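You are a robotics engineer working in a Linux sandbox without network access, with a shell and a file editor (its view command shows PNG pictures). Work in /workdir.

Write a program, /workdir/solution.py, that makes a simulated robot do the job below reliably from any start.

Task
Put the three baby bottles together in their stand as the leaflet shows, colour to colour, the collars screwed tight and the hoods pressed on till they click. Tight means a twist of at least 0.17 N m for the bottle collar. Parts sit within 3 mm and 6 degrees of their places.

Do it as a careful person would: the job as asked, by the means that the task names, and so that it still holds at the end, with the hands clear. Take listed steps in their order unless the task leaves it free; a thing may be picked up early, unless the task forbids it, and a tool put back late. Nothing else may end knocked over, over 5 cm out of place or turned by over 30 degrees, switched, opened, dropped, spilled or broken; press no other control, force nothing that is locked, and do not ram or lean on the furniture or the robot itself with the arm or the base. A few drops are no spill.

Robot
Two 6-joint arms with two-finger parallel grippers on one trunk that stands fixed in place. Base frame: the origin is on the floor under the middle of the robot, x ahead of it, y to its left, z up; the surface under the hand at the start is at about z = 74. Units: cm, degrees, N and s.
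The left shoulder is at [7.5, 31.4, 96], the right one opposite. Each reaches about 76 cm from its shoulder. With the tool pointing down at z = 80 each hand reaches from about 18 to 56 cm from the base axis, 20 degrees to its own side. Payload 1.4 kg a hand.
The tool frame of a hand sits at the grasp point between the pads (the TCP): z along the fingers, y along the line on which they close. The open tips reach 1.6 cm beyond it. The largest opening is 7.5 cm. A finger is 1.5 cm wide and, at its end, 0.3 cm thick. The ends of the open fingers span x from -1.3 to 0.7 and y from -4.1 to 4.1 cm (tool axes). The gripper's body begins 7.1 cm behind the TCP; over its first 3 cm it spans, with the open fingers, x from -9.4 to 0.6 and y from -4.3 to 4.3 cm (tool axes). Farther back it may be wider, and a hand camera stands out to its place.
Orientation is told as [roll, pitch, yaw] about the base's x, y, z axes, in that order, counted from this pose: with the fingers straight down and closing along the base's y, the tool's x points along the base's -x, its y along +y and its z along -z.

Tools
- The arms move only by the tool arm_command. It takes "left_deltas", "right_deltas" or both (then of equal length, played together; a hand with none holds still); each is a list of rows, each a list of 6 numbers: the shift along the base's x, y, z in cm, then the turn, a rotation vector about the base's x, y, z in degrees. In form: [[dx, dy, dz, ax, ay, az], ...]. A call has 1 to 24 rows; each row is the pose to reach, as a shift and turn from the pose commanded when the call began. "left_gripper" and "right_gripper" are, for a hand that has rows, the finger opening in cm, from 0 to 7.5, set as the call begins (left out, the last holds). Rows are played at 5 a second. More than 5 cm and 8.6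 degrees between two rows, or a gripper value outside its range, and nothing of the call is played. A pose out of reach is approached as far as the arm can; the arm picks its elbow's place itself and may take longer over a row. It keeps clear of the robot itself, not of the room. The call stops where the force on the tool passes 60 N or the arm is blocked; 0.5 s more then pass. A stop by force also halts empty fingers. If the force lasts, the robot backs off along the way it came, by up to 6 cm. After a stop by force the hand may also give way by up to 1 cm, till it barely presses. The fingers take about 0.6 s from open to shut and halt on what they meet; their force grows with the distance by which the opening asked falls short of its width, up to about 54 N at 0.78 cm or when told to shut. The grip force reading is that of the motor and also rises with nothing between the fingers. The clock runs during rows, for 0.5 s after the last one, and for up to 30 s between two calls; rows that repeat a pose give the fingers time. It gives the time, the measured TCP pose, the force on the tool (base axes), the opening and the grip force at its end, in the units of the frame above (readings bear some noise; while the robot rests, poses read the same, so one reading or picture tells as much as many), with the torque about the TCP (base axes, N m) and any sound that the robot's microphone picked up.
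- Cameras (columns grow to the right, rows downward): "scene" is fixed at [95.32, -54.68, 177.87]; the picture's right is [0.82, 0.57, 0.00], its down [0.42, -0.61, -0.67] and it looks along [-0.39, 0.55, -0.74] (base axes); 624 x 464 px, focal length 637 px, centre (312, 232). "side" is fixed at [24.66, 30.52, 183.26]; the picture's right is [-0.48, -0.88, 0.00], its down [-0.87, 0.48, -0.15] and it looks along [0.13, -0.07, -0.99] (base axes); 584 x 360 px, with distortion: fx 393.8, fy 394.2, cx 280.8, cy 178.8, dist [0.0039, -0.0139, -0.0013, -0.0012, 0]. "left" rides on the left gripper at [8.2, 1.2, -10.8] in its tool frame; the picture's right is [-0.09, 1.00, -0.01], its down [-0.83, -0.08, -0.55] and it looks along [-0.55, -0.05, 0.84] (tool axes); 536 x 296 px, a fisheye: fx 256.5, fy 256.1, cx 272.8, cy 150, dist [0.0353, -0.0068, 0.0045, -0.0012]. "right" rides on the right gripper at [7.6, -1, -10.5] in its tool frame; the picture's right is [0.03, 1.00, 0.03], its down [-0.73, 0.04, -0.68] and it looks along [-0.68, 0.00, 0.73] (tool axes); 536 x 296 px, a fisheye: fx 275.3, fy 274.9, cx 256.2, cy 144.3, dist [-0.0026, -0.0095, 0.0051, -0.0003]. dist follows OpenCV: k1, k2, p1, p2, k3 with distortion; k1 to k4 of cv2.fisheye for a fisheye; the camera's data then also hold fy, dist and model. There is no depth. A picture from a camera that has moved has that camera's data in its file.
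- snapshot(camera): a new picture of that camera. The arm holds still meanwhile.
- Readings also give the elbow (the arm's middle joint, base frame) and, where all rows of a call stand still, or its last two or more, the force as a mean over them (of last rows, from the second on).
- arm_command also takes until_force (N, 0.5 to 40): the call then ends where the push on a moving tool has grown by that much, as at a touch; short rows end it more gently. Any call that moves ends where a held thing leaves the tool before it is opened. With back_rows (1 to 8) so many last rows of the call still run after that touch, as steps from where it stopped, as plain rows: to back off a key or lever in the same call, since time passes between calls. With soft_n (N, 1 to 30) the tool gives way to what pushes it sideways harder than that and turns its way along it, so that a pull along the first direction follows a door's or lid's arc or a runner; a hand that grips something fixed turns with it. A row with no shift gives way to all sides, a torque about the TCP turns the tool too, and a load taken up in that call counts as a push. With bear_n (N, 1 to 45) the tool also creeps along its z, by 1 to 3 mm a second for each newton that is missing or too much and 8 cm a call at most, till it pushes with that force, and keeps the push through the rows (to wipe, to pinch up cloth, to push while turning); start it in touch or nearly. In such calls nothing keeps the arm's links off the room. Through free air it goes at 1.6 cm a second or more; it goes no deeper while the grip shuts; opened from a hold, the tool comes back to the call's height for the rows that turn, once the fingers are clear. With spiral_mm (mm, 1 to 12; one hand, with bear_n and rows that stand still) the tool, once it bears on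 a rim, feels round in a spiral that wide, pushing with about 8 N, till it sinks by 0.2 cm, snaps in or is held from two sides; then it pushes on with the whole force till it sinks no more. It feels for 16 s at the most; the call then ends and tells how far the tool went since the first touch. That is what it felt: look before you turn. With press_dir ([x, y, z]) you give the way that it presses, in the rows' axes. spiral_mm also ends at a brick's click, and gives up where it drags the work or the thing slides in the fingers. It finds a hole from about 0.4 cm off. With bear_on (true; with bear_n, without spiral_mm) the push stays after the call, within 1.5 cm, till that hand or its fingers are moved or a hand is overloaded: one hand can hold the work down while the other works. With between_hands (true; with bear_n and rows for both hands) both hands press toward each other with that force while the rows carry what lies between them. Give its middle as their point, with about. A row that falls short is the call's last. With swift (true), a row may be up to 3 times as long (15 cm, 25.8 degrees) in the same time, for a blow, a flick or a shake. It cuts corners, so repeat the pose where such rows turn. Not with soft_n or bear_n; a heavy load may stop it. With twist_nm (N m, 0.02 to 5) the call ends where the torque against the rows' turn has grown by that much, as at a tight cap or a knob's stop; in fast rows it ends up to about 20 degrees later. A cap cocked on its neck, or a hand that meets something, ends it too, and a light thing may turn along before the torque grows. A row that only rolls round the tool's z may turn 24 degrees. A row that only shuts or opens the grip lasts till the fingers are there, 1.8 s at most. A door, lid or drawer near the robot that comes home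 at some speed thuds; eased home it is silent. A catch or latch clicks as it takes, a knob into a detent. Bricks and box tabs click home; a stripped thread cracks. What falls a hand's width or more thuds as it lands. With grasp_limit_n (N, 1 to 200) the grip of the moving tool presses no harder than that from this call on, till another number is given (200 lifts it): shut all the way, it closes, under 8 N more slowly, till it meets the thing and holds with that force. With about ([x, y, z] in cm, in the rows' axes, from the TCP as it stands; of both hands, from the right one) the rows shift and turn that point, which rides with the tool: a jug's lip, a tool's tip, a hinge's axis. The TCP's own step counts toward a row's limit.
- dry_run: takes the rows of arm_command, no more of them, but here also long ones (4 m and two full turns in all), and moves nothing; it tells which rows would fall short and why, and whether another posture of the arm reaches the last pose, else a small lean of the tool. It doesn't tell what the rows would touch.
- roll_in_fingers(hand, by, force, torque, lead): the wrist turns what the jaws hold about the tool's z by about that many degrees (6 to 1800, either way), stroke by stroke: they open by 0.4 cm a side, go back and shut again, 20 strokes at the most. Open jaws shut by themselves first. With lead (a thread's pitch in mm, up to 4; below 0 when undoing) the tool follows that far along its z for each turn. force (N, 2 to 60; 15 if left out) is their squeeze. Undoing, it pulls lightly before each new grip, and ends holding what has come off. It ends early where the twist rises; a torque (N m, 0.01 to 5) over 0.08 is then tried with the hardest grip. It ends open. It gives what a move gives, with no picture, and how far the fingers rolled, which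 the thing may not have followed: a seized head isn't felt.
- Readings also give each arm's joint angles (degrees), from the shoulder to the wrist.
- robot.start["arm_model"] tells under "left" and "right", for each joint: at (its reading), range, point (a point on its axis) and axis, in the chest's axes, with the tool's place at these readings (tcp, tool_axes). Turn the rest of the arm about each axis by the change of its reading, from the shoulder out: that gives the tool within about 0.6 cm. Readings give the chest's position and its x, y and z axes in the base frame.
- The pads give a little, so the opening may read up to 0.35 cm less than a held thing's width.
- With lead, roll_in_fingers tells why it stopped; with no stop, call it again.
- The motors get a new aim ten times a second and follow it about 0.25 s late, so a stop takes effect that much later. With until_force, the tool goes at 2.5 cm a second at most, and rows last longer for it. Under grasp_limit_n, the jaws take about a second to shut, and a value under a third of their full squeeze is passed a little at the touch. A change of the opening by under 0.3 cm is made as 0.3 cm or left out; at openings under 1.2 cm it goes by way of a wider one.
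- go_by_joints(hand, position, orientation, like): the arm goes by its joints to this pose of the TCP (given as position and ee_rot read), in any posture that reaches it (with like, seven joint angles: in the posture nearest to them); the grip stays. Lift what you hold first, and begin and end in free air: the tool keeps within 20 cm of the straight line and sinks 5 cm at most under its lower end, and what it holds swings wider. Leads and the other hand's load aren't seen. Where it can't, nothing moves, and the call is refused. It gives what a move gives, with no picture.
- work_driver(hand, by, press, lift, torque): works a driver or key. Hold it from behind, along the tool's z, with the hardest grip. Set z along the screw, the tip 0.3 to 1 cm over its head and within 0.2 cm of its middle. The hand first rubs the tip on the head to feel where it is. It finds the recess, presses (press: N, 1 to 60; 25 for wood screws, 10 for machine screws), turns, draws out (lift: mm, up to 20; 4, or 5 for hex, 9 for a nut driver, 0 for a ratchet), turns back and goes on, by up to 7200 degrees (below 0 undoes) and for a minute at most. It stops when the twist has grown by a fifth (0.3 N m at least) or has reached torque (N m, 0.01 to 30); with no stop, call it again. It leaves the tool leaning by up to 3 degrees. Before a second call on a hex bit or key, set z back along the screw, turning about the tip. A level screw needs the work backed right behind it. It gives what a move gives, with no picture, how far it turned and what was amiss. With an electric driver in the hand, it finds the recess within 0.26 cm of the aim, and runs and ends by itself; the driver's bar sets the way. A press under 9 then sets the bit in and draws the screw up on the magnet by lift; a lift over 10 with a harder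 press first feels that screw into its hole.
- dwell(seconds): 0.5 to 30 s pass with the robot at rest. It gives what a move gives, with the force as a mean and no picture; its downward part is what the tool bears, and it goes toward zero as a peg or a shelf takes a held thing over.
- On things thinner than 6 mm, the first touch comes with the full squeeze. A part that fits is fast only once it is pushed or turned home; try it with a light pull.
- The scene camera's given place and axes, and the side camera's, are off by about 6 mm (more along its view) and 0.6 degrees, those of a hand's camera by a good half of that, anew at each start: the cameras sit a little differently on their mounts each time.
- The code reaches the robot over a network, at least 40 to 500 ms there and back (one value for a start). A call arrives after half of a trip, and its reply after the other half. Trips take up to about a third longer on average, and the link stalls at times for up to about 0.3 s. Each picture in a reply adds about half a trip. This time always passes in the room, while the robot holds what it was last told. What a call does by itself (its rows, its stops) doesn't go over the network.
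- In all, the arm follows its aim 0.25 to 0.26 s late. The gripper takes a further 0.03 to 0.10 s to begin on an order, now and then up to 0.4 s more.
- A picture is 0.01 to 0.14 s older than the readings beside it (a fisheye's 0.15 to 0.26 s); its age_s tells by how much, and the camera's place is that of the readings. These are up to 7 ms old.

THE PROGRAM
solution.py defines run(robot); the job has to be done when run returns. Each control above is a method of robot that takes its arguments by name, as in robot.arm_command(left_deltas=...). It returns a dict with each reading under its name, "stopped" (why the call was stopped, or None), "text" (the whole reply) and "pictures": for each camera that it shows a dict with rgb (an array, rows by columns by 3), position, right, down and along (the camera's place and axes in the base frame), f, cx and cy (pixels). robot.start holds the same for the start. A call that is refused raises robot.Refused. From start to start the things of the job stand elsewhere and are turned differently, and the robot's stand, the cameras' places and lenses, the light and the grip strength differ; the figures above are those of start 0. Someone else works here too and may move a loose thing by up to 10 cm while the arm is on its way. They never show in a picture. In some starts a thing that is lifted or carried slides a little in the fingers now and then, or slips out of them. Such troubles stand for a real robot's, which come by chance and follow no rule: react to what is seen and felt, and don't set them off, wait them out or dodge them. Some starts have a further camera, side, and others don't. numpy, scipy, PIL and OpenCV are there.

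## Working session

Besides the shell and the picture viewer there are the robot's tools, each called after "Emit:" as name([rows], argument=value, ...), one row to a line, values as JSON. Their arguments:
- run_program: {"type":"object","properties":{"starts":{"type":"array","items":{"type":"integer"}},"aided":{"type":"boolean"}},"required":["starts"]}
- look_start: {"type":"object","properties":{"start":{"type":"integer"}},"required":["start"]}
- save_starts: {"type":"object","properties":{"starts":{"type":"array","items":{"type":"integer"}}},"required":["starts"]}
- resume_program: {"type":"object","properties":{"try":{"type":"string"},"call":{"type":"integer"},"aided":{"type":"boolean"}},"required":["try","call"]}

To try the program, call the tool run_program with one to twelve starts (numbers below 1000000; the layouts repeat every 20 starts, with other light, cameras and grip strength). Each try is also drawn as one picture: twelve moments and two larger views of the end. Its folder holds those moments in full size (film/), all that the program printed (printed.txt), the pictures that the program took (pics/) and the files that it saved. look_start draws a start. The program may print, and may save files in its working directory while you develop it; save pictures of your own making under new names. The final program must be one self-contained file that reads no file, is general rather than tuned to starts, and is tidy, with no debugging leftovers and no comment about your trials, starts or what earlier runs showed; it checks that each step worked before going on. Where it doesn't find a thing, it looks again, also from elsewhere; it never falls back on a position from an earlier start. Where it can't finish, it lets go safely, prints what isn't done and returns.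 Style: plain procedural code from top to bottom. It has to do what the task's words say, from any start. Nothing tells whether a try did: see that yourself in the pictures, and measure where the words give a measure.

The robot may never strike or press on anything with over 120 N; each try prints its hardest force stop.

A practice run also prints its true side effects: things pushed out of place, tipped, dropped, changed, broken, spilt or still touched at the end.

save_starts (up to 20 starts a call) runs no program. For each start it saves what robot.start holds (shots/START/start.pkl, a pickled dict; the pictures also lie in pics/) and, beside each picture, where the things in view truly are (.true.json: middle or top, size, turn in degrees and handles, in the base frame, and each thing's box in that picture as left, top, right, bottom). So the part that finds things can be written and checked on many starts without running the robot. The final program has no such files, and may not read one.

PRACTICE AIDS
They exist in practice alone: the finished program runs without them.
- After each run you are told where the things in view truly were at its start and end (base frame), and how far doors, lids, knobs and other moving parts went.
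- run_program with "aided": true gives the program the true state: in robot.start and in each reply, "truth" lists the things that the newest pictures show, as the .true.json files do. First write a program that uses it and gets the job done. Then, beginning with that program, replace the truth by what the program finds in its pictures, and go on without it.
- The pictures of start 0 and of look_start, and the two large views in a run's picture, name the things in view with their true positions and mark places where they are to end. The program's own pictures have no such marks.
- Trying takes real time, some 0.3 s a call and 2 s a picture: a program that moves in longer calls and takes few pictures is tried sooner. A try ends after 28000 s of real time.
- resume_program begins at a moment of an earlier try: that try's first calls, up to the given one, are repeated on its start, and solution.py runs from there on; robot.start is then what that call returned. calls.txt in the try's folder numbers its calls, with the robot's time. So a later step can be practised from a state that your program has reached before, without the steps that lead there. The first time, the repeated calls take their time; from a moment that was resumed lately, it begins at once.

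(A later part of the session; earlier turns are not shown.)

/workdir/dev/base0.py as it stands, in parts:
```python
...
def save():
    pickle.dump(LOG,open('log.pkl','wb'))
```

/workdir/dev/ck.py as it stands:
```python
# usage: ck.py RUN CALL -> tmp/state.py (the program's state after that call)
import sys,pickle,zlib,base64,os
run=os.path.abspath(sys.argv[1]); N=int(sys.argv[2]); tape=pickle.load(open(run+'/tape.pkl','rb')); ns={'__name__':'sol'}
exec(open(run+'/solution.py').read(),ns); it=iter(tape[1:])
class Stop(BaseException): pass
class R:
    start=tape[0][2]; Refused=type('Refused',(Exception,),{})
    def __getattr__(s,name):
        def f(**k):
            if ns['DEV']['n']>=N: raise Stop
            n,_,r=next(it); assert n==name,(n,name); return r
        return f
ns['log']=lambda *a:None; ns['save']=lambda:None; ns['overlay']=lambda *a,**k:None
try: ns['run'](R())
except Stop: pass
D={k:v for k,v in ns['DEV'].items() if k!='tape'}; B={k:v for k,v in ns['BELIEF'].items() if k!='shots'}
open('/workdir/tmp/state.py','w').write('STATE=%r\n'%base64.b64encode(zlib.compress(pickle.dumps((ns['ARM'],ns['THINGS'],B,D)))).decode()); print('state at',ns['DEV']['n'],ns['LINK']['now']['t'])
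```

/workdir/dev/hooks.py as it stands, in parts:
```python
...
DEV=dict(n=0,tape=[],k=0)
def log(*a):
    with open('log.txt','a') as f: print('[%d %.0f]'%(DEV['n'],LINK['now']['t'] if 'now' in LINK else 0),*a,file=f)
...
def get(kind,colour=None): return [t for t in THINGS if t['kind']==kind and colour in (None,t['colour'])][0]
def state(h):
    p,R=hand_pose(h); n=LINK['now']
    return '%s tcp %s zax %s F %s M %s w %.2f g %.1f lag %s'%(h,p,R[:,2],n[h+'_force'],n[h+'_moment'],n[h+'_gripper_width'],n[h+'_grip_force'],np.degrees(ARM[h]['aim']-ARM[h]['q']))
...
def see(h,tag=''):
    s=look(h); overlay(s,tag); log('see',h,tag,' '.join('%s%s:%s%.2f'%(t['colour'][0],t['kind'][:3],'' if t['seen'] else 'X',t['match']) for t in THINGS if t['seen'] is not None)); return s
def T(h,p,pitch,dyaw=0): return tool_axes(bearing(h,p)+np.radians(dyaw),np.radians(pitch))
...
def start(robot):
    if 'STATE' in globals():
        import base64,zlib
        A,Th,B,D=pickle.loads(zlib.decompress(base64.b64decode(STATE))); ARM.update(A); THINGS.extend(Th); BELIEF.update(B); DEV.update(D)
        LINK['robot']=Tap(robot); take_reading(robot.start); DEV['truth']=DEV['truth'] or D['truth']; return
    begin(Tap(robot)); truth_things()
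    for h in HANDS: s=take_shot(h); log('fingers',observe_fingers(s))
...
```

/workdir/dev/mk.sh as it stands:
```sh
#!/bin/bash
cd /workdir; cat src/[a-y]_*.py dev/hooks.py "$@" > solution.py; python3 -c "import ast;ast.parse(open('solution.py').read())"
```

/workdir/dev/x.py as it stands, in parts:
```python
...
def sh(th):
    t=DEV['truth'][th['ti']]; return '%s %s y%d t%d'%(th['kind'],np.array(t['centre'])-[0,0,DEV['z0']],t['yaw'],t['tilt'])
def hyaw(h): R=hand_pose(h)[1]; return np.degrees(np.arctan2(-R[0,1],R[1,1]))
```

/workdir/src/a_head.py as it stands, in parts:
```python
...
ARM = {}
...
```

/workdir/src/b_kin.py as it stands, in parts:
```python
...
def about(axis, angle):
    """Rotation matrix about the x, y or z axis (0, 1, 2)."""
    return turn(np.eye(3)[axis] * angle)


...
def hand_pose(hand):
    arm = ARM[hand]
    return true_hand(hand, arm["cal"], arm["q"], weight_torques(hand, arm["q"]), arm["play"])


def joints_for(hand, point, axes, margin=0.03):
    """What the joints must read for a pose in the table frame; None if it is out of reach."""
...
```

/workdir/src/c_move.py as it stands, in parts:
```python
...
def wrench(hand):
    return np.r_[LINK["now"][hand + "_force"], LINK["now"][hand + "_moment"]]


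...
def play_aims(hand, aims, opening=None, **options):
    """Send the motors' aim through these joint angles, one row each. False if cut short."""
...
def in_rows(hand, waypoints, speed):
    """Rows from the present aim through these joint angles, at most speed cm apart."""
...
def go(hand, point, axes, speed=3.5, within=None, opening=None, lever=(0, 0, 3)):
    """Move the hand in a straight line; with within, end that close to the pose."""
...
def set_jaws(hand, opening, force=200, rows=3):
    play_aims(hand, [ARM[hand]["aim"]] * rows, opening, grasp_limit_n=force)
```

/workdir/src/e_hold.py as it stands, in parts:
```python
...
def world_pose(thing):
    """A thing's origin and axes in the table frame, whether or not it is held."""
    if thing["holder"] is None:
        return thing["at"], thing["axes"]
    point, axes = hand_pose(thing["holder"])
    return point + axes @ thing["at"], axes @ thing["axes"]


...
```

Emit:
resume_program(try="014_start0", call=435, aided=true)

```text
start 0: the program ran to its end; ended at 612 s after 108 calls; force stops 0; side effects: green bottle is still touched; green collar is still touched; picture: runs/016_start0/film.png
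truly, at the start (base frame, cm): bottle stand middle [43.0, 29.2, 75.7], turned -83.0 degrees; vented baby bottle middle [31.9, 44.2, 80.1], turned -93.0 degrees; vent tube middle [40.9, 52.7, 80.4], turned 99.0 degrees; latex teat middle [55.7, -3.7, 75.9], turned -58.0 degrees; vented baby bottle middle [29.1, 54.9, 80.1], turned -68.0 degrees; vent tube middle [41.1, 59.2, 80.4], turned 161.0 degrees; latex teat middle [33.0, -2.4, 75.9], turned -85.0 degrees; vented baby bottle middle [25.9, 64.5, 80.1], turned -68.0 degrees; vent tube middle [41.3, 65.7, 80.4], turned -18.0 degrees; latex teat middle [50.0, 6.3, 75.9], turned -71.0 degrees; bottle collar middle [41.1, 8.1, 75.0], turned -64.0 degrees; bottle hood middle [58.0, -12.2, 76.4], turned -104.0 degrees; bottle collar middle [44.9, -4.2, 75.0], turned -93.0 degrees; bottle hood middle [49.3, -16.9, 76.4], turned -123.0 degrees; bottle collar middle [39.3, -14.4, 75.0], turned -68.0 degrees; bottle hood middle [33.0, 5.9, 76.4], turned -90.0 degrees
truly, at the end (base frame, cm): bottle stand middle [43.0, 29.2, 75.7], turned -83.0 degrees; vented baby bottle middle [30.7, 25.1, 91.9], turned 53.0 degrees; vent tube middle [30.3, 24.9, 94.4], turned -116.0 degrees; latex teat middle [55.7, -3.7, 75.9], turned -58.0 degrees; vented baby bottle middle [29.1, 54.9, 80.1], turned -68.0 degrees; vent tube middle [41.1, 59.2, 80.4], turned 161.0 degrees; latex teat middle [29.9, 24.6, 100.1], turned 140.0 degrees; vented baby bottle middle [25.9, 64.5, 80.1], turned -68.0 degrees; vent tube middle [41.3, 65.7, 80.4], turned -18.0 degrees; latex teat middle [50.0, 6.3, 75.9], turned -71.0 degrees; bottle collar middle [30.2, 24.7, 97.7], turned -59.0 degrees; bottle hood middle [58.0, -12.2, 76.4], turned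 -104.0 degrees; bottle collar middle [44.9, -4.2, 75.0], turned -93.0 degrees; bottle hood middle [49.3, -16.9, 76.4], turned -123.0 degrees; bottle collar middle [39.3, -14.4, 75.0], turned -68.0 degrees; bottle hood middle [33.0, 5.9, 76.4], turned -90.0 degrees
```

```bash
cd /workdir && cat runs/016_start0/log.txt | sed -e 's/  */ /g' | cut -c1-250
```

```text
[437 498] see left back gsta:1.00 gbot:0.85 gtea:0.98 yven:0.91 ptea:0.96 gcol:0.74 ghoo:1.00 ycol:0.96
[444 506] grip yaw -0.1 rel 235.0 [41.9 37.5 12.7] y31 t0 [41.9 37.5 6.9] y156 t0 F [2.2, -0.4, -0.3] M [0.05, -0.05, -0.01] w 4.46 g 54.0 lag [ 0.28 -0.49 0.55 0.31 -0.37 -0.21] | R [ 3.2 0.5 0.8 -0.09 0.01 -0.04]
[445 507] lift yaw 0.0 rel 235.0 [41.7 37.5 17.1] y31 t0 [41.6 37.5 11.3] y156 t0 F [-2.2, 0.5, -3.3] M [0.01, -0.08, 0.0] w 4.46 g 54.3 lag [ 0.06 -0.67 -1.54 1.14 0.02 0.31] | R [ 2.5 1. 1.2 -0.11 0.04 -0.06]
[446 507] see left lift gsta:0.87 gtea:0.95 yven:0.90 pven:0.90 ptea:0.95 gcol:0.63 ghoo:0.97 ycol:0.96 yhoo:1.00 phoo:1.00
[447 509] meet yaw -20.1 rel 236.0 [27.8 24.1 23.7] y11 t2 [27.7 24.2 18. ] y135 t2 F [5.6, 0.3, 1.1] M [-0.11, 0.03, -0.05] w 4.46 g 54.1 lag [-0.32 -0.66 0.13 0.68 0.46 0.5 ] | R [ 2.6 1.2 0.9 -0.08 0.06 -0.07]
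[448 509] see left meet gsta:0.96 ybot:0.93 yven:0.93 ptea:0.76 gcol:0.68 ycol:1.00 yhoo:1.00 pcol:0.96 phoo:1.00
[450 513] see right pre 
[450 513] right tcp [24.76 15.78 15.71] zax [ 0.38 0.93 -0. ] F [-1.7, -2.4, 4.8] M [-0.06, 0.12, -0.08] w 7.51 g 0.0 lag [ 0.25 0.7 -0.58 -0.72 0.57 0.39]
[454 517] see right at 
[455 517] see left at gsta:0.95 ybot:0.93 yven:0.78 gcol:0.63 ycol:0.86 yhoo:0.90 pcol:X0.24 phoo:X0.24
[455 517] at yaw -20.0 rel 235.0 [27.9 24.5 23.7] y11 t3 [27.8 24.8 18. ] y136 t3 F [2.3, -0.6, -0.9] M [0.05, -0.02, -0.01] w 4.46 g 54.8 lag [-0.26 -0.56 -0.03 0.72 -0.85 0.54] | R [-0.1 1.7 2.9 -0.02 0.05 0.03]
[456 521] held yaw -19.8 rel 235.0 [28.6 24.2 23.7] y11 t2 [28.7 24.4 17.9] y136 t2 F [2.8, 0.6, -1.5] M [-0.07, -0.16, 0.02] w 4.46 g 54.8 lag [-0.29 -0.48 -0.07 2.18 -0.56 0.26] | R [-0.3 0.8 2. 0.02 0.03 0.03]
[456 521] right tcp [27.47 23.27 15.28] zax [ 0.37 0.93 -0.01] F [-0.3, 0.8, 2.0] M [0.02, 0.03, 0.03] w 4.70 g 25.0 lag [-0.45 0.65 0.38 0.78 -1.23 0.37]
[457 521] see right held 
[458 521] see left held gsta:0.95 yven:0.80 gcol:0.62 ycol:X0.26 yhoo:1.00 pcol:X0.40 phoo:X0.11
[459 522] undo yaw -18.8 rel 236.0 [28.6 24.2 23.6] y12 t2 [28.7 24.4 17.9] y136 t2 F [1.3, -0.5, 1.1] M [0.01, -0.08, -0.24] w 4.46 g 53.8 lag [ 0.17 0.05 -0.12 0.49 0.05 1.69] | R [-0.5 0.6 0.8 0.15 0.04 0.16]
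[460 523] undo yaw -16.0 rel 239.0 [28.6 24.2 23.6] y15 t2 [28.7 24.4 17.9] y136 t2 F [1.0, -0.7, -0.1] M [0.06, 0.0, -0.23] w 4.46 g 53.8 lag [ 0.39 0.16 -0.22 0.61 -0.14 1.66] | R [-0.7 -0.2 1.8 0.04 0.03 0.17]
[461 524] undo yaw -12.9 rel 242.0 [28.6 24.2 23.6] y18 t2 [28.7 24.4 17.9] y136 t2 F [0.1, -0.8, -0.5] M [0.06, -0.06, -0.2] w 4.46 g 53.8 lag [ 0.38 0.23 -0.3 0.63 -0.23 1.58] | R [-0.4 1. 1.4 0.1 0.03 0.19]
[462 525] undo yaw -10.1 rel 245.0 [28.6 24.1 23.6] y21 t2 [28.7 24.3 17.9] y136 t2 F [-1.8, 0.5, -1.5] M [-0.04, -0.06, -0.23] w 4.46 g 53.6 lag [ 0.44 0.25 -0.33 0.64 -0.3 1.62] | R [-2. 0.1 1.3 0.1 0.05 0.17]
[463 526] undo yaw -7.2 rel 248.0 [28.6 24.1 23.6] y24 t2 [28.7 24.3 17.9] y136 t2 F [-1.5, 0.3, -2.1] M [-0.02, -0.1, -0.22] w 4.46 g 53.8 lag [ 0.49 0.29 -0.37 0.73 -0.39 1.67] | R [-0.6 1.2 1.2 0.18 0.04 0.13]
[464 527] undo yaw -3.8 rel 251.0 [28.6 24.1 23.6] y27 t2 [28.7 24.3 17.8] y136 t2 F [-1.3, -0.6, -1.0] M [-0.04, -0.11, -0.11] w 4.46 g 53.9 lag [ 0.46 0.33 -0.41 0.84 -0.4 1.3 ] | R [-0.3 0.6 1.1 0.14 0.02 0.13]
[465 528] undo yaw -0.4 rel 254.0 [28.7 24.1 23.6] y30 t2 [28.7 24.3 17.8] y136 t2 F [-1.4, 0.3, -1.2] M [-0.02, -0.06, -0.14] w 4.46 g 54.1 lag [ 0.5 0.14 -0.22 0.81 -0.5 0.86] | R [-0.9 -0.3 1. 0.1 0.07 0.15]
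[466 529] undo yaw 1.7 rel 257.0 [28.7 24.1 23.6] y33 t2 [28.8 24.3 17.8] y136 t2 F [-1.8, -0.3, -2.2] M [-0.05, -0.11, -0.19] w 4.46 g 54.3 lag [ 0.6 0.08 -0.19 0.87 -0.42 1.66] | R [0. 1.1 1.3 0.06 0.04 0.13]
[467 530] undo yaw 4.9 rel 260.0 [28.7 24.1 23.6] y36 t2 [28.8 24.3 17.8] y136 t2 F [-2.0, -0.7, -1.3] M [-0.01, -0.09, -0.13] w 4.46 g 54.0 lag [ 0.37 0.08 -0.24 0.98 -0.19 1.69] | R [0.2 0. 1.6 0.11 0.06 0.15]
[468 531] undo yaw 8.3 rel 263.0 [28.8 24.1 23.6] y39 t2 [28.8 24.3 17.8] y136 t2 F [1.0, -0.8, 0.1] M [0.04, -0.11, -0.15] w 4.46 g 53.9 lag [ 0.34 0.03 -0.22 1.03 -0.18 1.32] | R [-0.5 0.9 1.2 0.07 0.08 0.16]
[469 532] undo yaw 11.3 rel 266.0 [28.8 24.1 23.6] y42 t2 [28.8 24.2 17.8] y136 t2 F [0.3, -0.3, -1.0] M [0.0, -0.17, -0.17] w 4.46 g 53.8 lag [ 0.41 0.02 -0.24 1.13 -0.27 1.26] | R [-0.2 0.5 0.3 0.12 0.04 0.19]
[470 533] undo yaw 14.7 rel 270.0 [28.8 24.1 23.6] y46 t2 [28.9 24.2 17.8] y136 t2 F [-0.6, -0.8, -1.5] M [-0.05, -0.16, -0.11] w 4.46 g 54.2 lag [ 0.26 -0.04 -0.18 1.06 -0.2 1.01] | R [-0.6 0.4 1.7 0.1 0.06 0.16]
[471 534] undo yaw 17.5 rel 272.0 [28.8 24.1 23.6] y48 t2 [28.9 24.2 17.8] y136 t2 F [-0.9, 0.0, -2.4] M [-0.02, -0.11, -0.09] w 4.46 g 53.6 lag [ 0.29 -0.12 -0.09 1.03 -0.23 1.17] | R [-0.5 -0.4 1.7 0.08 0.09 0.12]
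[472 535] undo yaw 20.5 rel 276.0 [28.9 24.1 23.6] y51 t2 [28.9 24.2 17.8] y135 t2 F [-0.2, -0.4, -1.2] M [-0.02, -0.17, -0.07] w 4.46 g 54.0 lag [ 0.32 -0.2 0.03 0.96 -0.26 1.14] | R [-0.4 0.5 2.3 0.11 0.07 0.1 ]
[473 536] undo yaw 23.6 rel 280.0 [28.9 24. 23.6] y55 t2 [29. 24.2 17.8] y135 t2 F [0.5, -0.8, -0.3] M [-0.05, -0.15, -0.09] w 4.46 g 53.7 lag [ 0.27 -0.22 0.03 1.09 -0.26 1.1 ] | R [0.4 0. 1.9 0.12 0.06 0.12]
[474 538] undo yaw 26.7 rel 283.0 [29. 24. 23.6] y58 t2 [29. 24.2 17.8] y135 t2 F [-0.4, 0.6, -1.5] M [-0.06, -0.04, -0.1] w 4.46 g 54.3 lag [ 0.34 -0.34 0.13 1.08 -0.29 0.93] | R [ 0.7 0.2 2.2 -0.06 0.11 0.06]
[475 538] undo yaw 29.7 rel 286.0 [29. 24. 23.6] y61 t2 [29. 24.2 17.8] y135 t2 F [0.3, 0.5, -0.1] M [-0.03, -0.23, -0.07] w 4.46 g 53.9 lag [ 0.35 -0.42 0.21 1.04 -0.3 0.93] | R [-0.2 0.2 2.2 0.2 0.12 0.09]
[476 540] undo yaw 33.1 rel 289.0 [29.1 24. 23.6] y64 t2 [29.1 24.2 17.8] y135 t2 F [0.9, -0.5, 0.2] M [0.0, -0.26, -0.06] w 4.46 g 53.9 lag [ 0.32 -0.65 0.43 0.88 -0.32 0.55] | R [-0.4 0. 1.5 0.19 0.1 0.11]
[477 540] undo yaw 35.8 rel 292.0 [29.1 24. 23.6] y67 t2 [29.1 24.2 17.8] y135 t2 F [1.7, -1.5, -0.3] M [-0.04, -0.21, -0.02] w 4.46 g 54.6 lag [ 0.41 -0.58 0.37 1.05 -0.37 0.77] | R [-0.2 -0.2 2. 0.11 0.08 0.08]
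[478 542] undo yaw 39.0 rel 295.0 [29.1 24. 23.6] y70 t2 [29.1 24.1 17.8] y135 t2 F [2.0, -0.9, 0.6] M [-0.02, -0.19, -0.04] w 4.46 g 54.0 lag [ 0.35 -0.65 0.48 1.11 -0.38 0.63] | R [-0.3 -0.4 1.8 0.13 0.04 0.14]
[479 542] do yaw 38.0 rel 294.0 [29.1 24. 23.6] y69 t2 [29.1 24.1 17.8] y135 t2 F [0.8, 0.7, -0.6] M [-0.03, 0.03, 0.05] w 4.46 g 53.7 lag [-0.04 0.16 -0.16 0.13 -0.11 -0.75] | R [ 1.3 -0.2 2.2 -0.1 0.08 0.03]
[480 544] do yaw 36.1 rel 292.0 [29.1 24. 23.6] y67 t2 [29.1 24.1 17.8] y135 t2 F [-0.1, 1.2, -0.7] M [-0.06, 0.06, 0.06] w 4.46 g 53.9 lag [-0.11 0.23 -0.23 0.2 0.01 -0.78] | R [ 0.3 0.5 2.9 -0.11 0.1 0.04]
[481 545] do yaw 34.1 rel 290.0 [29.1 24. 23.6] y65 t2 [29.1 24.1 17.8] y135 t2 F [-1.2, -0.2, -1.9] M [0.03, 0.07, 0.07] w 4.46 g 54.0 lag [-0.13 0.31 -0.3 0.24 -0. -0.76] | R [ 0.8 0.4 1.5 -0.05 0.01 -0.04]
[482 546] do yaw 32.1 rel 288.0 [29.1 24. 23.6] y63 t2 [29.1 24.1 17.8] y135 t2 F [0.3, 1.1, -0.8] M [0.0, 0.07, 0.04] w 4.46 g 53.8 lag [-0.15 0.38 -0.41 0.36 -0.01 -0.74] | R [-0.6 1. 2.4 -0.07 0.05 -0.01]
[483 547] do yaw 30.0 rel 286.0 [29.1 24. 23.6] y61 t2 [29.1 24.1 17.8] y135 t2 F [-0.3, -0.1, -1.0] M [0.02, 0.03, 0.09] w 4.46 g 54.0 lag [-0.17 0.43 -0.45 0.41 -0. -0.62] | R [-0.8 0.1 1.6 0.06 -0.03 0.01]
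[484 548] do yaw 28.2 rel 284.0 [29.1 24. 23.6] y59 t2 [29.1 24.1 17.8] y135 t2 F [-0.3, 0.5, 0.2] M [0.01, 0.07, 0.07] w 4.46 g 54.1 lag [-0.14 0.44 -0.47 0.41 -0.08 -0.84] | R [-0.2 0.3 1.8 0.08 -0.07 -0.01]
[485 549] do yaw 26.0 rel 282.0 [29.1 24. 23.6] y57 t2 [29.1 24.1 17.8] y135 t2 F [0.0, 1.7, -1.5] M [-0.05, 0.07, 0.01] w 4.46 g 54.2 lag [-0.19 0.27 -0.32 0.28 -0.02 -0.61] | R [-1.1 -0.4 2.3 -0.13 -0.01 0. ]
[486 550] do yaw 24.5 rel 280.0 [29.1 24. 23.6] y55 t2 [29.1 24.1 17.8] y135 t2 F [0.1, -0.2, -1.2] M [-0.01, 0.07, 0.05] w 4.46 g 54.0 lag [-0.29 0.32 -0.36 0.32 -0.03 -1. ] | R [-0.9 1.2 2.7 -0.09 -0.01 -0.01]
[487 551] do yaw 22.4 rel 278.0 [29.1 24. 23.6] y53 t2 [29.1 24.1 17.8] y135 t2 F [-0.7, 0.5, -2.0] M [0.03, 0.05, 0.05] w 4.46 g 54.4 lag [-0.35 0.4 -0.4 0.34 -0.01 -0.83] | R [ 0.4 0.4 2.3 -0.07 -0.05 0. ]
[488 552] do yaw 20.1 rel 276.0 [29.1 24. 23.6] y51 t2 [29.1 24.1 17.8] y135 t2 F [-1.2, 0.6, -1.3] M [0.06, 0.08, 0.07] w 4.46 g 54.1 lag [-0.26 0.38 -0.38 0.37 -0.06 -0.63] | R [ 0.3 0.9 1.3 0.02 -0.07 0. ]
[489 553] do yaw 18.1 rel 274.0 [29.1 24. 23.6] y49 t2 [29.1 24.1 17.8] y135 t2 F [-0.3, 1.0, -1.7] M [0.05, 0.1, 0.04] w 4.46 g 54.3 lag [-0.34 0.38 -0.38 0.34 0.03 -0.54] | R [-1.1 0.9 1.7 -0.04 0. -0.04]
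[490 554] do yaw 16.2 rel 272.0 [29. 24. 23.6] y47 t2 [29.1 24.1 17.8] y135 t2 F [0.0, -1.0, -1.4] M [0.02, 0.08, 0.08] w 4.46 g 53.5 lag [-0.22 0.37 -0.4 0.41 -0.18 -0.77] | R [-0.9 0.5 2.8 -0.07 -0.03 -0.01]
[491 555] do yaw 14.3 rel 270.0 [29. 24. 23.6] y45 t2 [29.1 24.1 17.8] y135 t2 F [-2.4, 0.3, -2.5] M [0.03, 0.12, 0.12] w 4.46 g 54.1 lag [-0.36 0.34 -0.4 0.4 -0.1 -0.73] | R [-0.8 0.6 2.3 -0.15 -0.05 -0.07]
[492 556] do yaw 12.2 rel 268.0 [29. 23.9 23.6] y43 t2 [29.1 24.1 17.8] y135 t2 F [0.5, -0.5, -1.6] M [0.08, 0.1, 0.18] w 4.46 g 53.9 lag [-0.25 0.37 -0.42 0.46 -0.28 -0.73] | R [-1. -0.1 3.2 -0.15 -0.03 -0.09]
[493 557] do yaw 10.4 rel 266.0 [29. 24. 23.6] y41 t2 [29.1 24.1 17.8] y135 t2 F [-2.0, 0.7, -1.4] M [0.08, 0.11, 0.13] w 4.46 g 54.1 lag [-0.3 0.32 -0.37 0.44 -0.21 -0.88] | R [-0.3 -0.1 1.1 -0.01 -0.15 -0.06]
[494 558] do yaw 8.9 rel 265.0 [29. 24. 23.6] y40 t2 [29.1 24.1 17.8] y135 t2 F [-1.1, 0.6, -2.0] M [0.03, 0.12, 0.13] w 4.46 g 53.7 lag [-0.39 0.28 -0.33 0.36 -0.24 -1.3 ] | R [ 0.2 0.5 2.1 -0.14 -0.02 -0.04]
[495 559] do yaw 6.7 rel 263.0 [29. 24. 23.6] y38 t2 [29.1 24.1 17.8] y135 t2 F [0.4, 0.6, -0.5] M [0.03, 0.02, 0.16] w 4.46 g 54.1 lag [-0.32 0.21 -0.25 0.38 -0.28 -1.17] | R [-0.7 1. 1.5 0. 0.02 0.02]
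[496 560] do yaw 4.8 rel 261.0 [29. 24. 23.6] y36 t2 [29.1 24.1 17.8] y135 t2 F [-2.8, -0.7, -2.4] M [0.05, 0.07, 0.22] w 4.46 g 54.4 lag [-0.48 0.19 -0.25 0.36 -0.19 -1.11] | R [-0.3 1. 2.3 -0.1 -0.06 -0.08]
[497 561] do yaw 2.9 rel 259.0 [29. 24. 23.6] y34 t2 [29.1 24.1 17.8] y135 t2 F [1.3, 0.5, -0.9] M [0.05, 0.06, 0.17] w 4.46 g 54.1 lag [-0.42 0.13 -0.19 0.35 -0.34 -1.26] | R [ 0.2 1.8 2.3 -0.13 -0.06 0.01]
[498 562] do yaw 1.1 rel 257.0 [29. 24. 23.6] y32 t2 [29.1 24.1 17.8] y135 t2 F [-0.5, 0.3, -2.1] M [0.05, 0.15, 0.23] w 4.46 g 54.0 lag [-0.53 0.08 -0.13 0.31 -0.26 -1.35] | R [-0.9 0.6 2.5 -0.18 -0.06 -0.09]
[499 563] do yaw -0.8 rel 255.0 [29. 24. 23.6] y30 t2 [29.1 24.1 17.8] y135 t2 F [-0.5, 1.5, -1.6] M [0.04, 0.14, 0.2] w 4.46 g 53.9 lag [-0.62 0.08 -0.15 0.37 -0.19 -1.37] | R [-0.1 -0.7 2.5 -0.16 -0.07 -0.08]
[500 564] do yaw -3.5 rel 253.0 [29. 24. 23.6] y28 t2 [29.1 24.1 17.8] y135 t2 F [0.0, 0.6, -1.5] M [0.09, 0.11, 0.12] w 4.46 g 54.1 lag [-0.48 0.07 -0.13 0.36 -0.28 -0.81] | R [-1.4 1.2 1.8 -0.2 -0.05 -0.07]
[501 565] do yaw -4.9 rel 251.0 [29. 24. 23.6] y26 t2 [29.1 24.1 17.8] y135 t2 F [-0.1, 0.9, -1.5] M [0.01, 0.06, 0.22] w 4.46 g 54.3 lag [-0.55 -0.03 -0.04 0.3 -0.33 -1.33] | R [-1.9 -1. 2.1 -0.14 0. -0.06]
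[502 566] do yaw -7.0 rel 249.0 [29. 24. 23.6] y24 t2 [29.1 24.1 17.8] y135 t2 F [-0.2, 1.5, -1.9] M [0.04, 0.11, 0.21] w 4.46 g 53.9 lag [-0.55 -0.03 -0.02 0.32 -0.35 -1.23] | R [-1.2 0.7 2.8 -0.14 -0.01 -0.09]
[503 567] do yaw -8.6 rel 248.0 [29. 24. 23.6] y23 t2 [29.1 24.1 17.8] y135 t2 F [2.0, -0.1, 0.2] M [0.05, 0.13, 0.38] w 4.46 g 53.6 lag [-0.55 -0.11 0.07 0.23 -0.39 -1.63] | R [-1.1 0.5 0.5 0.08 -0.25 -0.18]
[504 568] do yaw -9.1 rel 248.0 [29.1 24. 23.6] y22 t2 [29.2 24.1 17.8] y134 t2 F [0.2, 0.8, -1.2] M [0.06, 0.1, 0.41] w 4.46 g 54.1 lag [-0.68 -0.19 0.08 0.45 -0.53 -2.99] | R [-0.9 0.7 1.4 0.08 -0.17 -0.19]
[505 569] do yaw -10.9 rel 248.0 [29.3 23.9 23.6] y20 t2 [29.4 24.1 17.8] y132 t2 F [1.9, -0.2, -0.6] M [0.06, 0.05, 0.51] w 4.46 g 53.6 lag [-0.72 -0.24 0.17 0.76 -0.59 -3.15] | R [-0.1 0.1 2.9 -0.17 -0.05 -0.32]
[506 570] do yaw -12.8 rel 247.0 [29.3 23.9 23.6] y18 t3 [29.5 24.1 17.8] y131 t3 F [1.7, 0.8, -1.1] M [0.04, 0.0, 0.51] w 4.46 g 53.6 lag [-0.64 -0.29 0.22 0.89 -0.81 -3.33] | R [-0.8 0.2 2. -0.13 -0.07 -0.31]
[507 571] do yaw -14.6 rel 248.0 [29.4 24. 23.6] y17 t3 [29.6 24.1 17.8] y129 t3 F [1.3, 0.3, -0.7] M [0.07, -0.03, 0.53] w 4.46 g 54.1 lag [-0.8 -0.39 0.35 0.91 -0.81 -3.37] | R [-0.3 1. 1.9 -0.15 -0.03 -0.36]
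[508 572] do yaw -16.2 rel 248.0 [29.5 24. 23.5] y15 t3 [29.7 24.2 17.8] y127 t3 F [3.1, 0.2, -0.1] M [0.06, 0.02, 0.58] w 4.46 g 53.7 lag [-1.03 -0.41 0.38 1.05 -0.82 -3.54] | R [-0.7 1.1 0.9 -0.14 0.01 -0.39]
[509 573] do yaw -17.8 rel 248.0 [29.5 24. 23.6] y14 t3 [29.7 24.2 17.8] y126 t3 F [1.8, 0.9, -1.3] M [0.04, -0.03, 0.63] w 4.46 g 53.8 lag [-1.11 -0.52 0.48 1.01 -0.93 -3.86] | R [-1.3 0.4 1.8 -0.04 -0.05 -0.4 ]
[510 574] do yaw -20.0 rel 248.0 [29.6 24. 23.6] y11 t3 [29.9 24.2 17.8] y123 t3 F [4.3, -2.1, 1.5] M [0.13, 0.01, 0.73] w 4.46 g 53.8 lag [-0.8 -0.64 0.56 1.33 -1.3 -3.87] | R [-0.3 1. 2.2 -0.1 -0.05 -0.48]
[511 576] do yaw -21.8 rel 247.0 [29.7 24. 23.6] y9 t3 [29.9 24.2 17.8] y122 t3 F [3.5, -0.5, 0.9] M [0.07, -0.01, 0.65] w 4.46 g 54.1 lag [-0.97 -0.73 0.65 1.39 -1.28 -3.91] | R [-0.9 0. 3.4 -0.08 -0.08 -0.41]
[512 577] do yaw -22.9 rel 248.0 [29.8 24. 23.5] y9 t3 [30.1 24.2 17.8] y121 t3 F [6.0, 0.1, -1.4] M [0.0, 0.06, 0.9] w 4.46 g 53.8 lag [-1.11 -0.79 0.73 1.43 -1.32 -4.66] | R [-1.2 0.3 2.9 -0.14 -0.11 -0.7 ]
[513 578] do yaw -25.0 rel 247.0 [29.8 24.1 23.6] y6 t4 [30.2 24.2 17.8] y119 t4 F [3.7, 0.7, 0.3] M [0.11, -0.08, 0.83] w 4.46 g 54.3 lag [-1.06 -0.99 0.88 1.57 -1.48 -4.62] | R [-1.3 0.9 1.5 -0.12 -0.03 -0.57]
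[514 579] do yaw -31.0 rel 248.0 [29.8 24.3 23.6] y0 t4 [30.1 24.5 17.8] y112 t4 F [6.8, 0.3, 1.8] M [0.15, -0.04, 0.23] w 4.46 g 53.8 lag [-0.82 -0.78 0.73 1.54 -1.63 -0.79] | R [-1.1 0.8 1.4 0.09 -0.11 -0.26]
[515 581] do yaw -33.1 rel 248.0 [29.7 24.3 23.5] y-2 t4 [30. 24.6 17.7] y110 t4 F [3.3, 0.3, -0.5] M [0.09, -0.13, 0.12] w 4.46 g 54.5 lag [-0.63 -0.85 0.59 1.38 -1.91 -0.86] | R [-0.6 0.5 1.3 -0.11 0.01 -0.19]
[516 582] do yaw -34.8 rel 247.0 [29.7 24.4 23.5] y-4 t4 [30. 24.6 17.7] y109 t4 F [3.8, 0.8, -0.1] M [0.11, -0.13, 0.21] w 4.46 g 53.7 lag [-0.82 -0.9 0.57 1.43 -1.91 -0.98] | R [-1.2 -0.8 0.8 -0.01 -0.01 -0.15]
[517 583] do yaw -36.5 rel 248.0 [29.7 24.4 23.5] y-5 t4 [30. 24.7 17.8] y107 t4 F [5.5, 0.7, -0.8] M [0.07, -0.13, 0.27] w 4.46 g 54.1 lag [-0.78 -1.01 0.69 1.39 -2.15 -1.32] | R [-1.8 -0.7 1.4 0.03 -0.01 -0.23]
[518 585] do yaw -38.7 rel 247.0 [29.7 24.5 23.5] y-8 t4 [30.1 24.7 17.8] y105 t4 F [4.9, 1.4, 0.5] M [0.08, -0.17, 0.22] w 4.46 g 54.1 lag [-0.72 -0.98 0.67 1.43 -2.3 -1.17] | R [-1.6 -0.2 2.1 0.01 0.04 -0.19]
[519 586] do yaw -39.7 rel 248.0 [29.7 24.5 23.5] y-8 t4 [30.1 24.8 17.8] y104 t4 F [3.4, 2.1, -1.1] M [0.08, -0.16, 0.4] w 4.46 g 53.6 lag [-0.84 -1.15 0.84 1.34 -2.41 -2.06] | R [-1.2 -1.7 1.5 0.02 0. -0.27]
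[520 587] do yaw -43.2 rel 248.0 [29.8 24.6 23.6] y-12 t4 [30.1 24.9 17.8] y100 t4 F [4.0, 1.3, -0.8] M [0.14, -0.21, 0.14] w 4.46 g 54.0 lag [-0.9 -1.29 1.01 1.04 -2.46 -0.49] | R [-0.9 -1.6 1.3 -0.01 0.02 -0.15]
[521 588] do yaw -45.3 rel 248.0 [29.6 24.7 23.6] y-14 t4 [30. 25. 17.8] y98 t5 F [5.0, 2.0, 0.3] M [0.17, -0.16, 0.16] w 4.46 g 54.0 lag [-0.84 -0.87 0.63 1.14 -2.72 -0.45] | R [ 0.2 -1.1 1. -0.06 0.02 -0.06]
[522 590] do yaw -48.4 rel 248.0 [29.6 24.8 23.6] y-17 t5 [29.9 25.2 17.8] y95 t5 F [3.6, 2.6, 0.1] M [0.15, -0.12, 0.08] w 4.46 g 54.2 lag [-0.63 -0.94 0.6 0.97 -3. 0.45] | R [-1.1 -1.5 2.5 0.09 -0.01 -0.06]
[523 592] do yaw -50.2 rel 248.0 [29.6 24.9 23.6] y-19 t5 [29.9 25.2 17.8] y93 t5 F [5.2, 1.4, -0.3] M [0.23, -0.15, 0.06] w 4.46 g 53.8 lag [-0.69 -0.9 0.57 1.02 -3.09 0.31] | R [-0.2 -0.5 0.6 0.05 -0.03 0. ]
[524 592] do yaw -52.1 rel 248.0 [29.6 24.9 23.6] y-21 t5 [30. 25.3 17.8] y91 t5 F [4.2, 1.0, 0.7] M [0.23, -0.17, 0.08] w 4.46 g 53.6 lag [-0.77 -0.99 0.64 1.04 -3.23 0.29] | R [-0.6 -1. 1.7 0.03 0.02 -0.02]
[525 592] !! arm_command stopped in row 2 (right hand): the held thing left the tool; the commanded pose is now the measured one ['stopped in row 2 (right hand): the held thing left the tool; the commanded pose is now the measured one']
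[525 594] do yaw -54.0 rel 248.0 [29.8 25.4 23.7] y-23 t7 [30.2 25.9 18. ] y89 t7 F [-0.7, -0.6, -1.4] M [0.06, -0.03, 0.01] w 4.46 g 54.1 lag [ 0.12 -0.2 -0.31 -0.49 0.58 -0.28] | R [ 0.1 0.1 -0.1 -0.01 -0.03 -0.06]
[526 595] do yaw -56.1 rel 248.0 [29.8 25.3 23.7] y-25 t6 [30.2 25.8 17.9] y87 t6 F [5.3, 2.6, 1.1] M [0.35, -0.21, 0.06] w 4.46 g 54.3 lag [-0.81 -1.04 0.7 0.91 -4.34 0.36] | R [-1.3 -1.2 0.4 0.1 -0.05 -0.05]
[527 596] do yaw -58.2 rel 248.0 [29.7 25.3 23.6] y-27 t6 [30.2 25.8 17.9] y85 t6 F [3.5, 2.4, 0.5] M [0.37, -0.25, 0.05] w 4.46 g 54.3 lag [-0.68 -0.72 0.24 1.31 -4.43 0.33] | R [-1. -0.5 0.3 0.08 -0.1 -0.06]
[528 597] do yaw -60.5 rel 248.0 [29.8 25.2 23.7] y-29 t6 [30.2 25.7 17.9] y83 t6 F [4.4, 2.4, 0.4] M [0.33, -0.27, 0.08] w 4.46 g 54.2 lag [-0.54 -0.89 0.36 1.34 -4.47 0.49] | R [-2.1 -1.2 1.1 0.12 -0.06 0. ]
[529 598] do yaw -62.2 rel 248.0 [29.9 25.2 23.7] y-31 t6 [30.3 25.7 17.9] y81 t6 F [6.2, 2.9, 1.8] M [0.32, -0.2, 0.06] w 4.46 g 54.3 lag [-0.54 -1.16 0.61 1.35 -4.55 0.2 ] | R [-1.4 -0.3 0. 0.03 -0.01 -0.08]
[530 599] do yaw -64.1 rel 248.0 [29.9 25.2 23.7] y-33 t6 [30.3 25.6 17.9] y79 t6 F [4.7, 3.0, 0.6] M [0.39, -0.24, 0.1] w 4.46 g 54.0 lag [-0.49 -1.15 0.6 1.43 -4.56 0.04] | R [-0.7 -1.7 0.4 0.09 -0.05 -0.09]
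[531 600] do yaw -66.2 rel 248.0 [30. 25.1 23.7] y-35 t6 [30.4 25.6 17.9] y77 t6 F [5.1, 1.6, 0.9] M [0.36, -0.26, 0.07] w 4.46 g 54.3 lag [-0.48 -1.23 0.67 1.43 -4.47 0.13] | R [-0.6 -1.8 0.2 0.11 -0.05 -0.04]
[532 601] do yaw -68.3 rel 248.0 [30. 25.1 23.6] y-37 t6 [30.4 25.6 17.9] y75 t6 F [5.6, 2.3, 1.4] M [0.35, -0.29, 0.05] w 4.46 g 54.1 lag [-0.56 -1.14 0.57 1.57 -4.37 0.29] | R [ 0.3 -1.6 -0.6 0.11 -0.1 -0.05]
[533 602] do yaw -70.2 rel 248.0 [30. 25.1 23.7] y-39 t6 [30.4 25.5 17.9] y73 t6 F [6.4, 1.9, 1.1] M [0.34, -0.24, 0.04] w 4.46 g 54.0 lag [-0.28 -1.25 0.63 1.63 -4.61 -0.17] | R [-1.3 -2.2 0.3 0.11 -0.06 -0.06]
[534 603] do yaw -72.1 rel 248.0 [30. 25.1 23.7] y-41 t6 [30.5 25.5 17.9] y71 t6 F [5.8, 2.3, 0.1] M [0.32, -0.23, 0.06] w 4.46 g 53.8 lag [-0.32 -1.5 0.86 1.65 -4.54 -0.24] | R [-1.4 -0.2 0. 0.12 -0.07 -0.04]
[535 604] do yaw -74.2 rel 248.0 [30.1 25. 23.6] y-43 t6 [30.6 25.5 17.9] y69 t6 F [6.3, 1.6, 1.1] M [0.3, -0.3, 0.03] w 4.46 g 53.9 lag [-0.43 -1.6 0.91 1.74 -4.36 -0.04] | R [-0.8 -1.2 0.1 0.1 -0.08 -0.08]
[536 605] do yaw -76.3 rel 248.0 [29.9 25.1 23.7] y-45 t6 [30.4 25.5 17.9] y67 t6 F [3.0, 2.8, -0.4] M [0.29, -0.33, 0.01] w 4.46 g 54.6 lag [-0.28 -1.3 0.61 1.6 -4.46 -0.07] | R [-2.4 -2.5 1.6 -0.06 -0.01 -0.08]
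[537 606] do yaw -78.1 rel 248.0 [30. 25. 23.7] y-47 t6 [30.4 25.5 17.9] y65 t6 F [5.0, 2.2, 0.2] M [0.31, -0.26, 0.02] w 4.46 g 53.8 lag [-0.19 -1.31 0.64 1.75 -4.52 -0.36] | R [-1.3 -1.9 -0.4 0.12 -0.1 -0.04]
[538 607] do yaw -80.4 rel 248.0 [30. 25. 23.7] y-49 t6 [30.5 25.4 17.9] y63 t6 F [5.2, 2.6, 0.6] M [0.24, -0.33, 0.05] w 4.46 g 54.1 lag [-0.17 -1.54 0.86 1.73 -4.43 -0.09] | R [-1.7 -1.3 0.2 0.09 -0.07 -0.01]
[539 608] do yaw -82.3 rel 248.0 [30. 24.9 23.7] y-51 t6 [30.5 25.4 17.9] y61 t6 F [5.4, 2.6, 0.7] M [0.29, -0.29, 0.07] w 4.46 g 53.7 lag [-0.05 -1.46 0.77 1.89 -4.48 -0.31] | R [-1.6 -0.8 0.5 0.09 -0.07 -0.04]
[540 609] do yaw -84.3 rel 248.0 [30.1 24.9 23.7] y-53 t6 [30.6 25.3 17.9] y59 t6 F [5.8, 2.2, 0.3] M [0.28, -0.31, 0.02] w 4.46 g 54.5 lag [ 0.11 -1.51 0.79 2. -4.46 -0.48] | R [-1.6 -1.1 0.9 0.11 -0.07 -0.06]
[541 610] do yaw -86.5 rel 248.0 [30.1 24.9 23.7] y-55 t6 [30.6 25.3 17.9] y57 t6 F [4.9, 2.7, 0.7] M [0.26, -0.29, 0.08] w 4.46 g 54.1 lag [ 0.08 -1.41 0.69 2.1 -4.33 -0.26] | R [-1.4 -1.8 0.3 0.11 -0.08 -0.01]
[542 611] do yaw -88.4 rel 248.0 [30.1 24.8 23.7] y-57 t6 [30.6 25.2 17.9] y55 t6 F [5.2, 1.5, -0.1] M [0.27, -0.3, 0.05] w 4.46 g 54.4 lag [ 0.2 -1.63 0.88 2.16 -4.41 -0.49] | R [-1.8 -1.6 0.9 0.02 -0.08 -0.05]
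[543 612] do yaw -90.4 rel 248.0 [30.2 24.7 23.7] y-59 t6 [30.7 25.1 17.9] y53 t6 F [5.5, 0.6, 0.4] M [0.27, -0.3, 0.05] w 4.46 g 54.0 lag [ 0.29 -1.68 0.89 2.26 -4.39 -0.58] | R [-1.3 -2.1 0.5 0.13 -0.1 -0.03]
[543 612] DONE
```

View /workdir/runs/016_start0/film.png

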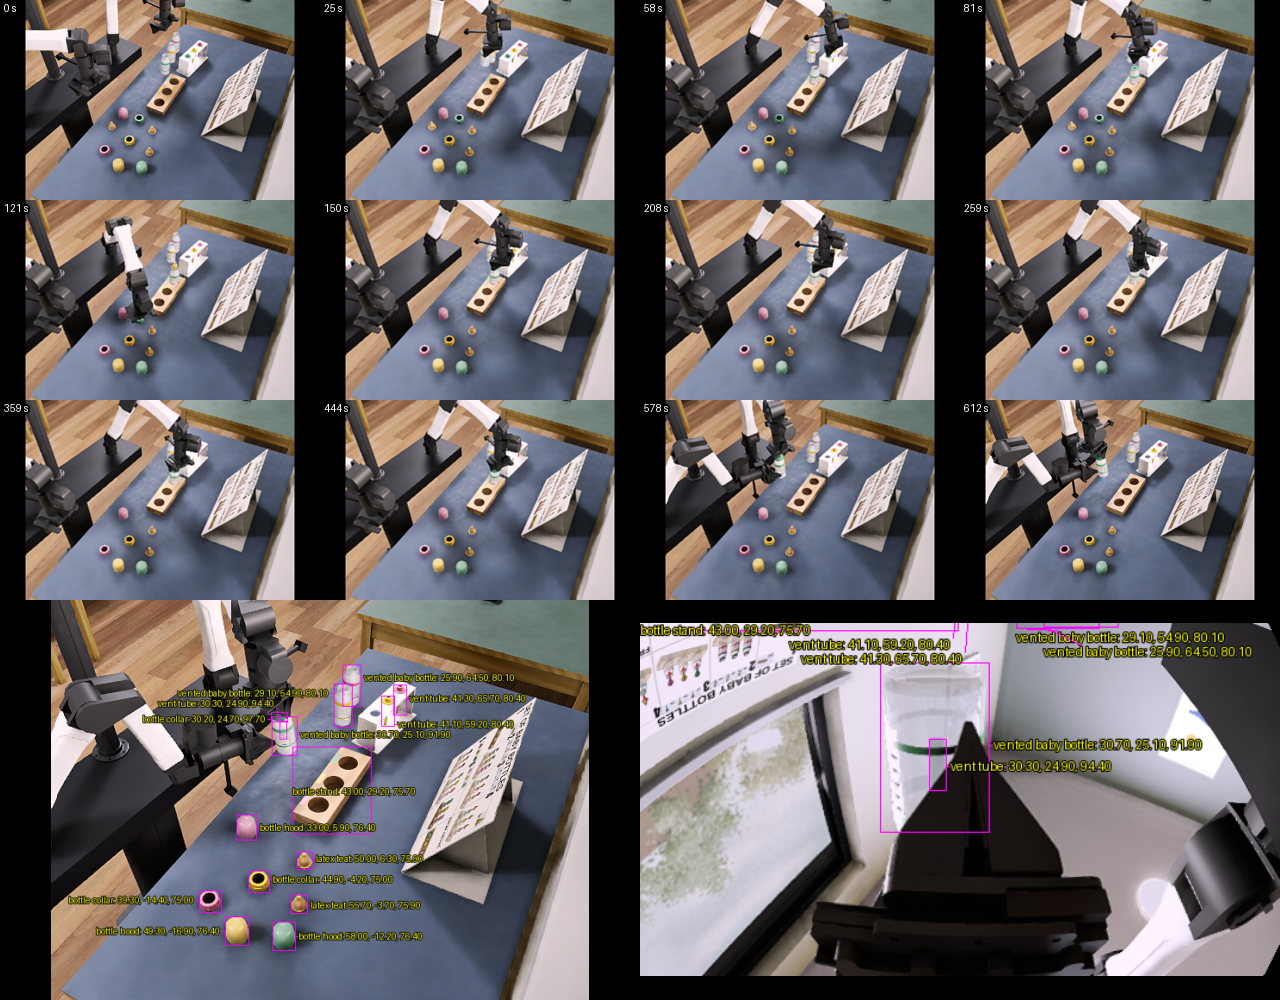

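```bash
cd /workdir && cat > dev/e11.py <<'EOF'
def run(robot):
  try:
    start(robot); h='left'; r='right'
    b=get('bottle','green'); c=get('collar','green')
    def rel(): T=DEV['truth']; return (T[c['ti']]['yaw']-T[b['ti']]['yaw'])%360
    def rep(tag): log(tag,'yaw %.1f rel %d Mz %.2f lag6 %.2f Rz %.2f Rlag5 %.2f'%(hyaw(h),rel(),wrench(h)[5],np.degrees(ARM[h]['aim']-ARM[h]['q'])[5],wrench(r)[5],np.degrees(ARM[r]['aim']-ARM[r]['q'])[4]))
    p,R=hand_pose(r); go(r,p+2*R[:,2]+[-.8,.3,0],R,speed=2,within=.2)
    set_jaws(r,0,35,rows=8); rep('held'); log(state(r),sh(b)); see(r,'held')
    play_aims(h,[ARM[h]['q']]*2)
    ctr=world_pose(c)[0]*[1,1,0]; p,R=hand_pose(h); cur=[0]
    def at(a): a=np.radians(a); return joints_for(h,ctr+about(2,a)@(p-ctr),about(2,a)@R)
    def step(d,tag): cur[0]+=d; q=at(cur[0]); play_aims(h,in_rows(h,[q]*4,2)); rep(tag)
    def sweep(d,n,tag,**k): rows=[at(cur[0]+d*(i+1)/n) for i in range(n)]; cur[0]+=d; play_aims(h,rows,**k); rep(tag)
    for i in range(6): step(.6,'break')
    sweep(52,12,'undo')
    y0=hyaw(h)-cur[0]
    sweep(-66,11,'redo fast',twist_nm=.45); cur[0]=hyaw(h)-y0; log(state(h),state(r),sh(b))
    for i in range(5): step(-1,'more')
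    for i in range(16): step(.8,'break')
    sweep(40,12,'undo')
    for i in range(60):
        step(-1.2,'do')
        if wrench(h)[5]>.3: break
    for i in range(12): step(.6,'break')
    log('DONE')
  finally: save()
EOF
python3 dev/ck.py runs/016_start0 454;  bash dev/mk.sh tmp/state.py dev/x.py dev/e11.py
```

```text
state at 454 516.8
```

Emit:
resume_program(try="016_start0", call=454, aided=true)

```text
start 0: the program ran to its end; ended at 649 s after 91 calls; force stops 0; side effects: green bottle is still touched; green collar is still touched; picture: runs/017_start0/film.png
truly, at the start (base frame, cm): bottle stand middle [43.0, 29.2, 75.7], turned -83.0 degrees; vented baby bottle middle [31.9, 44.2, 80.1], turned -93.0 degrees; vent tube middle [40.9, 52.7, 80.4], turned 99.0 degrees; latex teat middle [55.7, -3.7, 75.9], turned -58.0 degrees; vented baby bottle middle [29.1, 54.9, 80.1], turned -68.0 degrees; vent tube middle [41.1, 59.2, 80.4], turned 161.0 degrees; latex teat middle [33.0, -2.4, 75.9], turned -85.0 degrees; vented baby bottle middle [25.9, 64.5, 80.1], turned -68.0 degrees; vent tube middle [41.3, 65.7, 80.4], turned -18.0 degrees; latex teat middle [50.0, 6.3, 75.9], turned -71.0 degrees; bottle collar middle [41.1, 8.1, 75.0], turned -64.0 degrees; bottle hood middle [58.0, -12.2, 76.4], turned -104.0 degrees; bottle collar middle [44.9, -4.2, 75.0], turned -93.0 degrees; bottle hood middle [49.3, -16.9, 76.4], turned -123.0 degrees; bottle collar middle [39.3, -14.4, 75.0], turned -68.0 degrees; bottle hood middle [33.0, 5.9, 76.4], turned -90.0 degrees
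truly, at the end (base frame, cm): bottle stand middle [43.0, 29.2, 75.7], turned -83.0 degrees; vented baby bottle middle [28.8, 24.4, 91.9], turned 133.0 degrees; vent tube middle [28.7, 24.2, 94.4], turned -36.0 degrees; latex teat middle [55.7, -3.7, 75.9], turned -58.0 degrees; vented baby bottle middle [29.1, 54.9, 80.1], turned -68.0 degrees; vent tube middle [41.1, 59.2, 80.4], turned 161.0 degrees; latex teat middle [28.6, 24.1, 100.1], turned -139.0 degrees; vented baby bottle middle [25.9, 64.5, 80.1], turned -68.0 degrees; vent tube middle [41.3, 65.7, 80.4], turned -18.0 degrees; latex teat middle [50.0, 6.3, 75.9], turned -71.0 degrees; bottle collar middle [28.7, 24.2, 97.6], turned 24.0 degrees; bottle hood middle [58.0, -12.2, 76.4], turned -104.0 degrees; bottle collar middle [44.9, -4.2, 75.0], turned -93.0 degrees; bottle hood middle [49.3, -16.9, 76.4], turned -123.0 degrees; bottle collar middle [39.3, -14.4, 75.0], turned -68.0 degrees; bottle hood middle [33.0, 5.9, 76.4], turned -90.0 degrees
```

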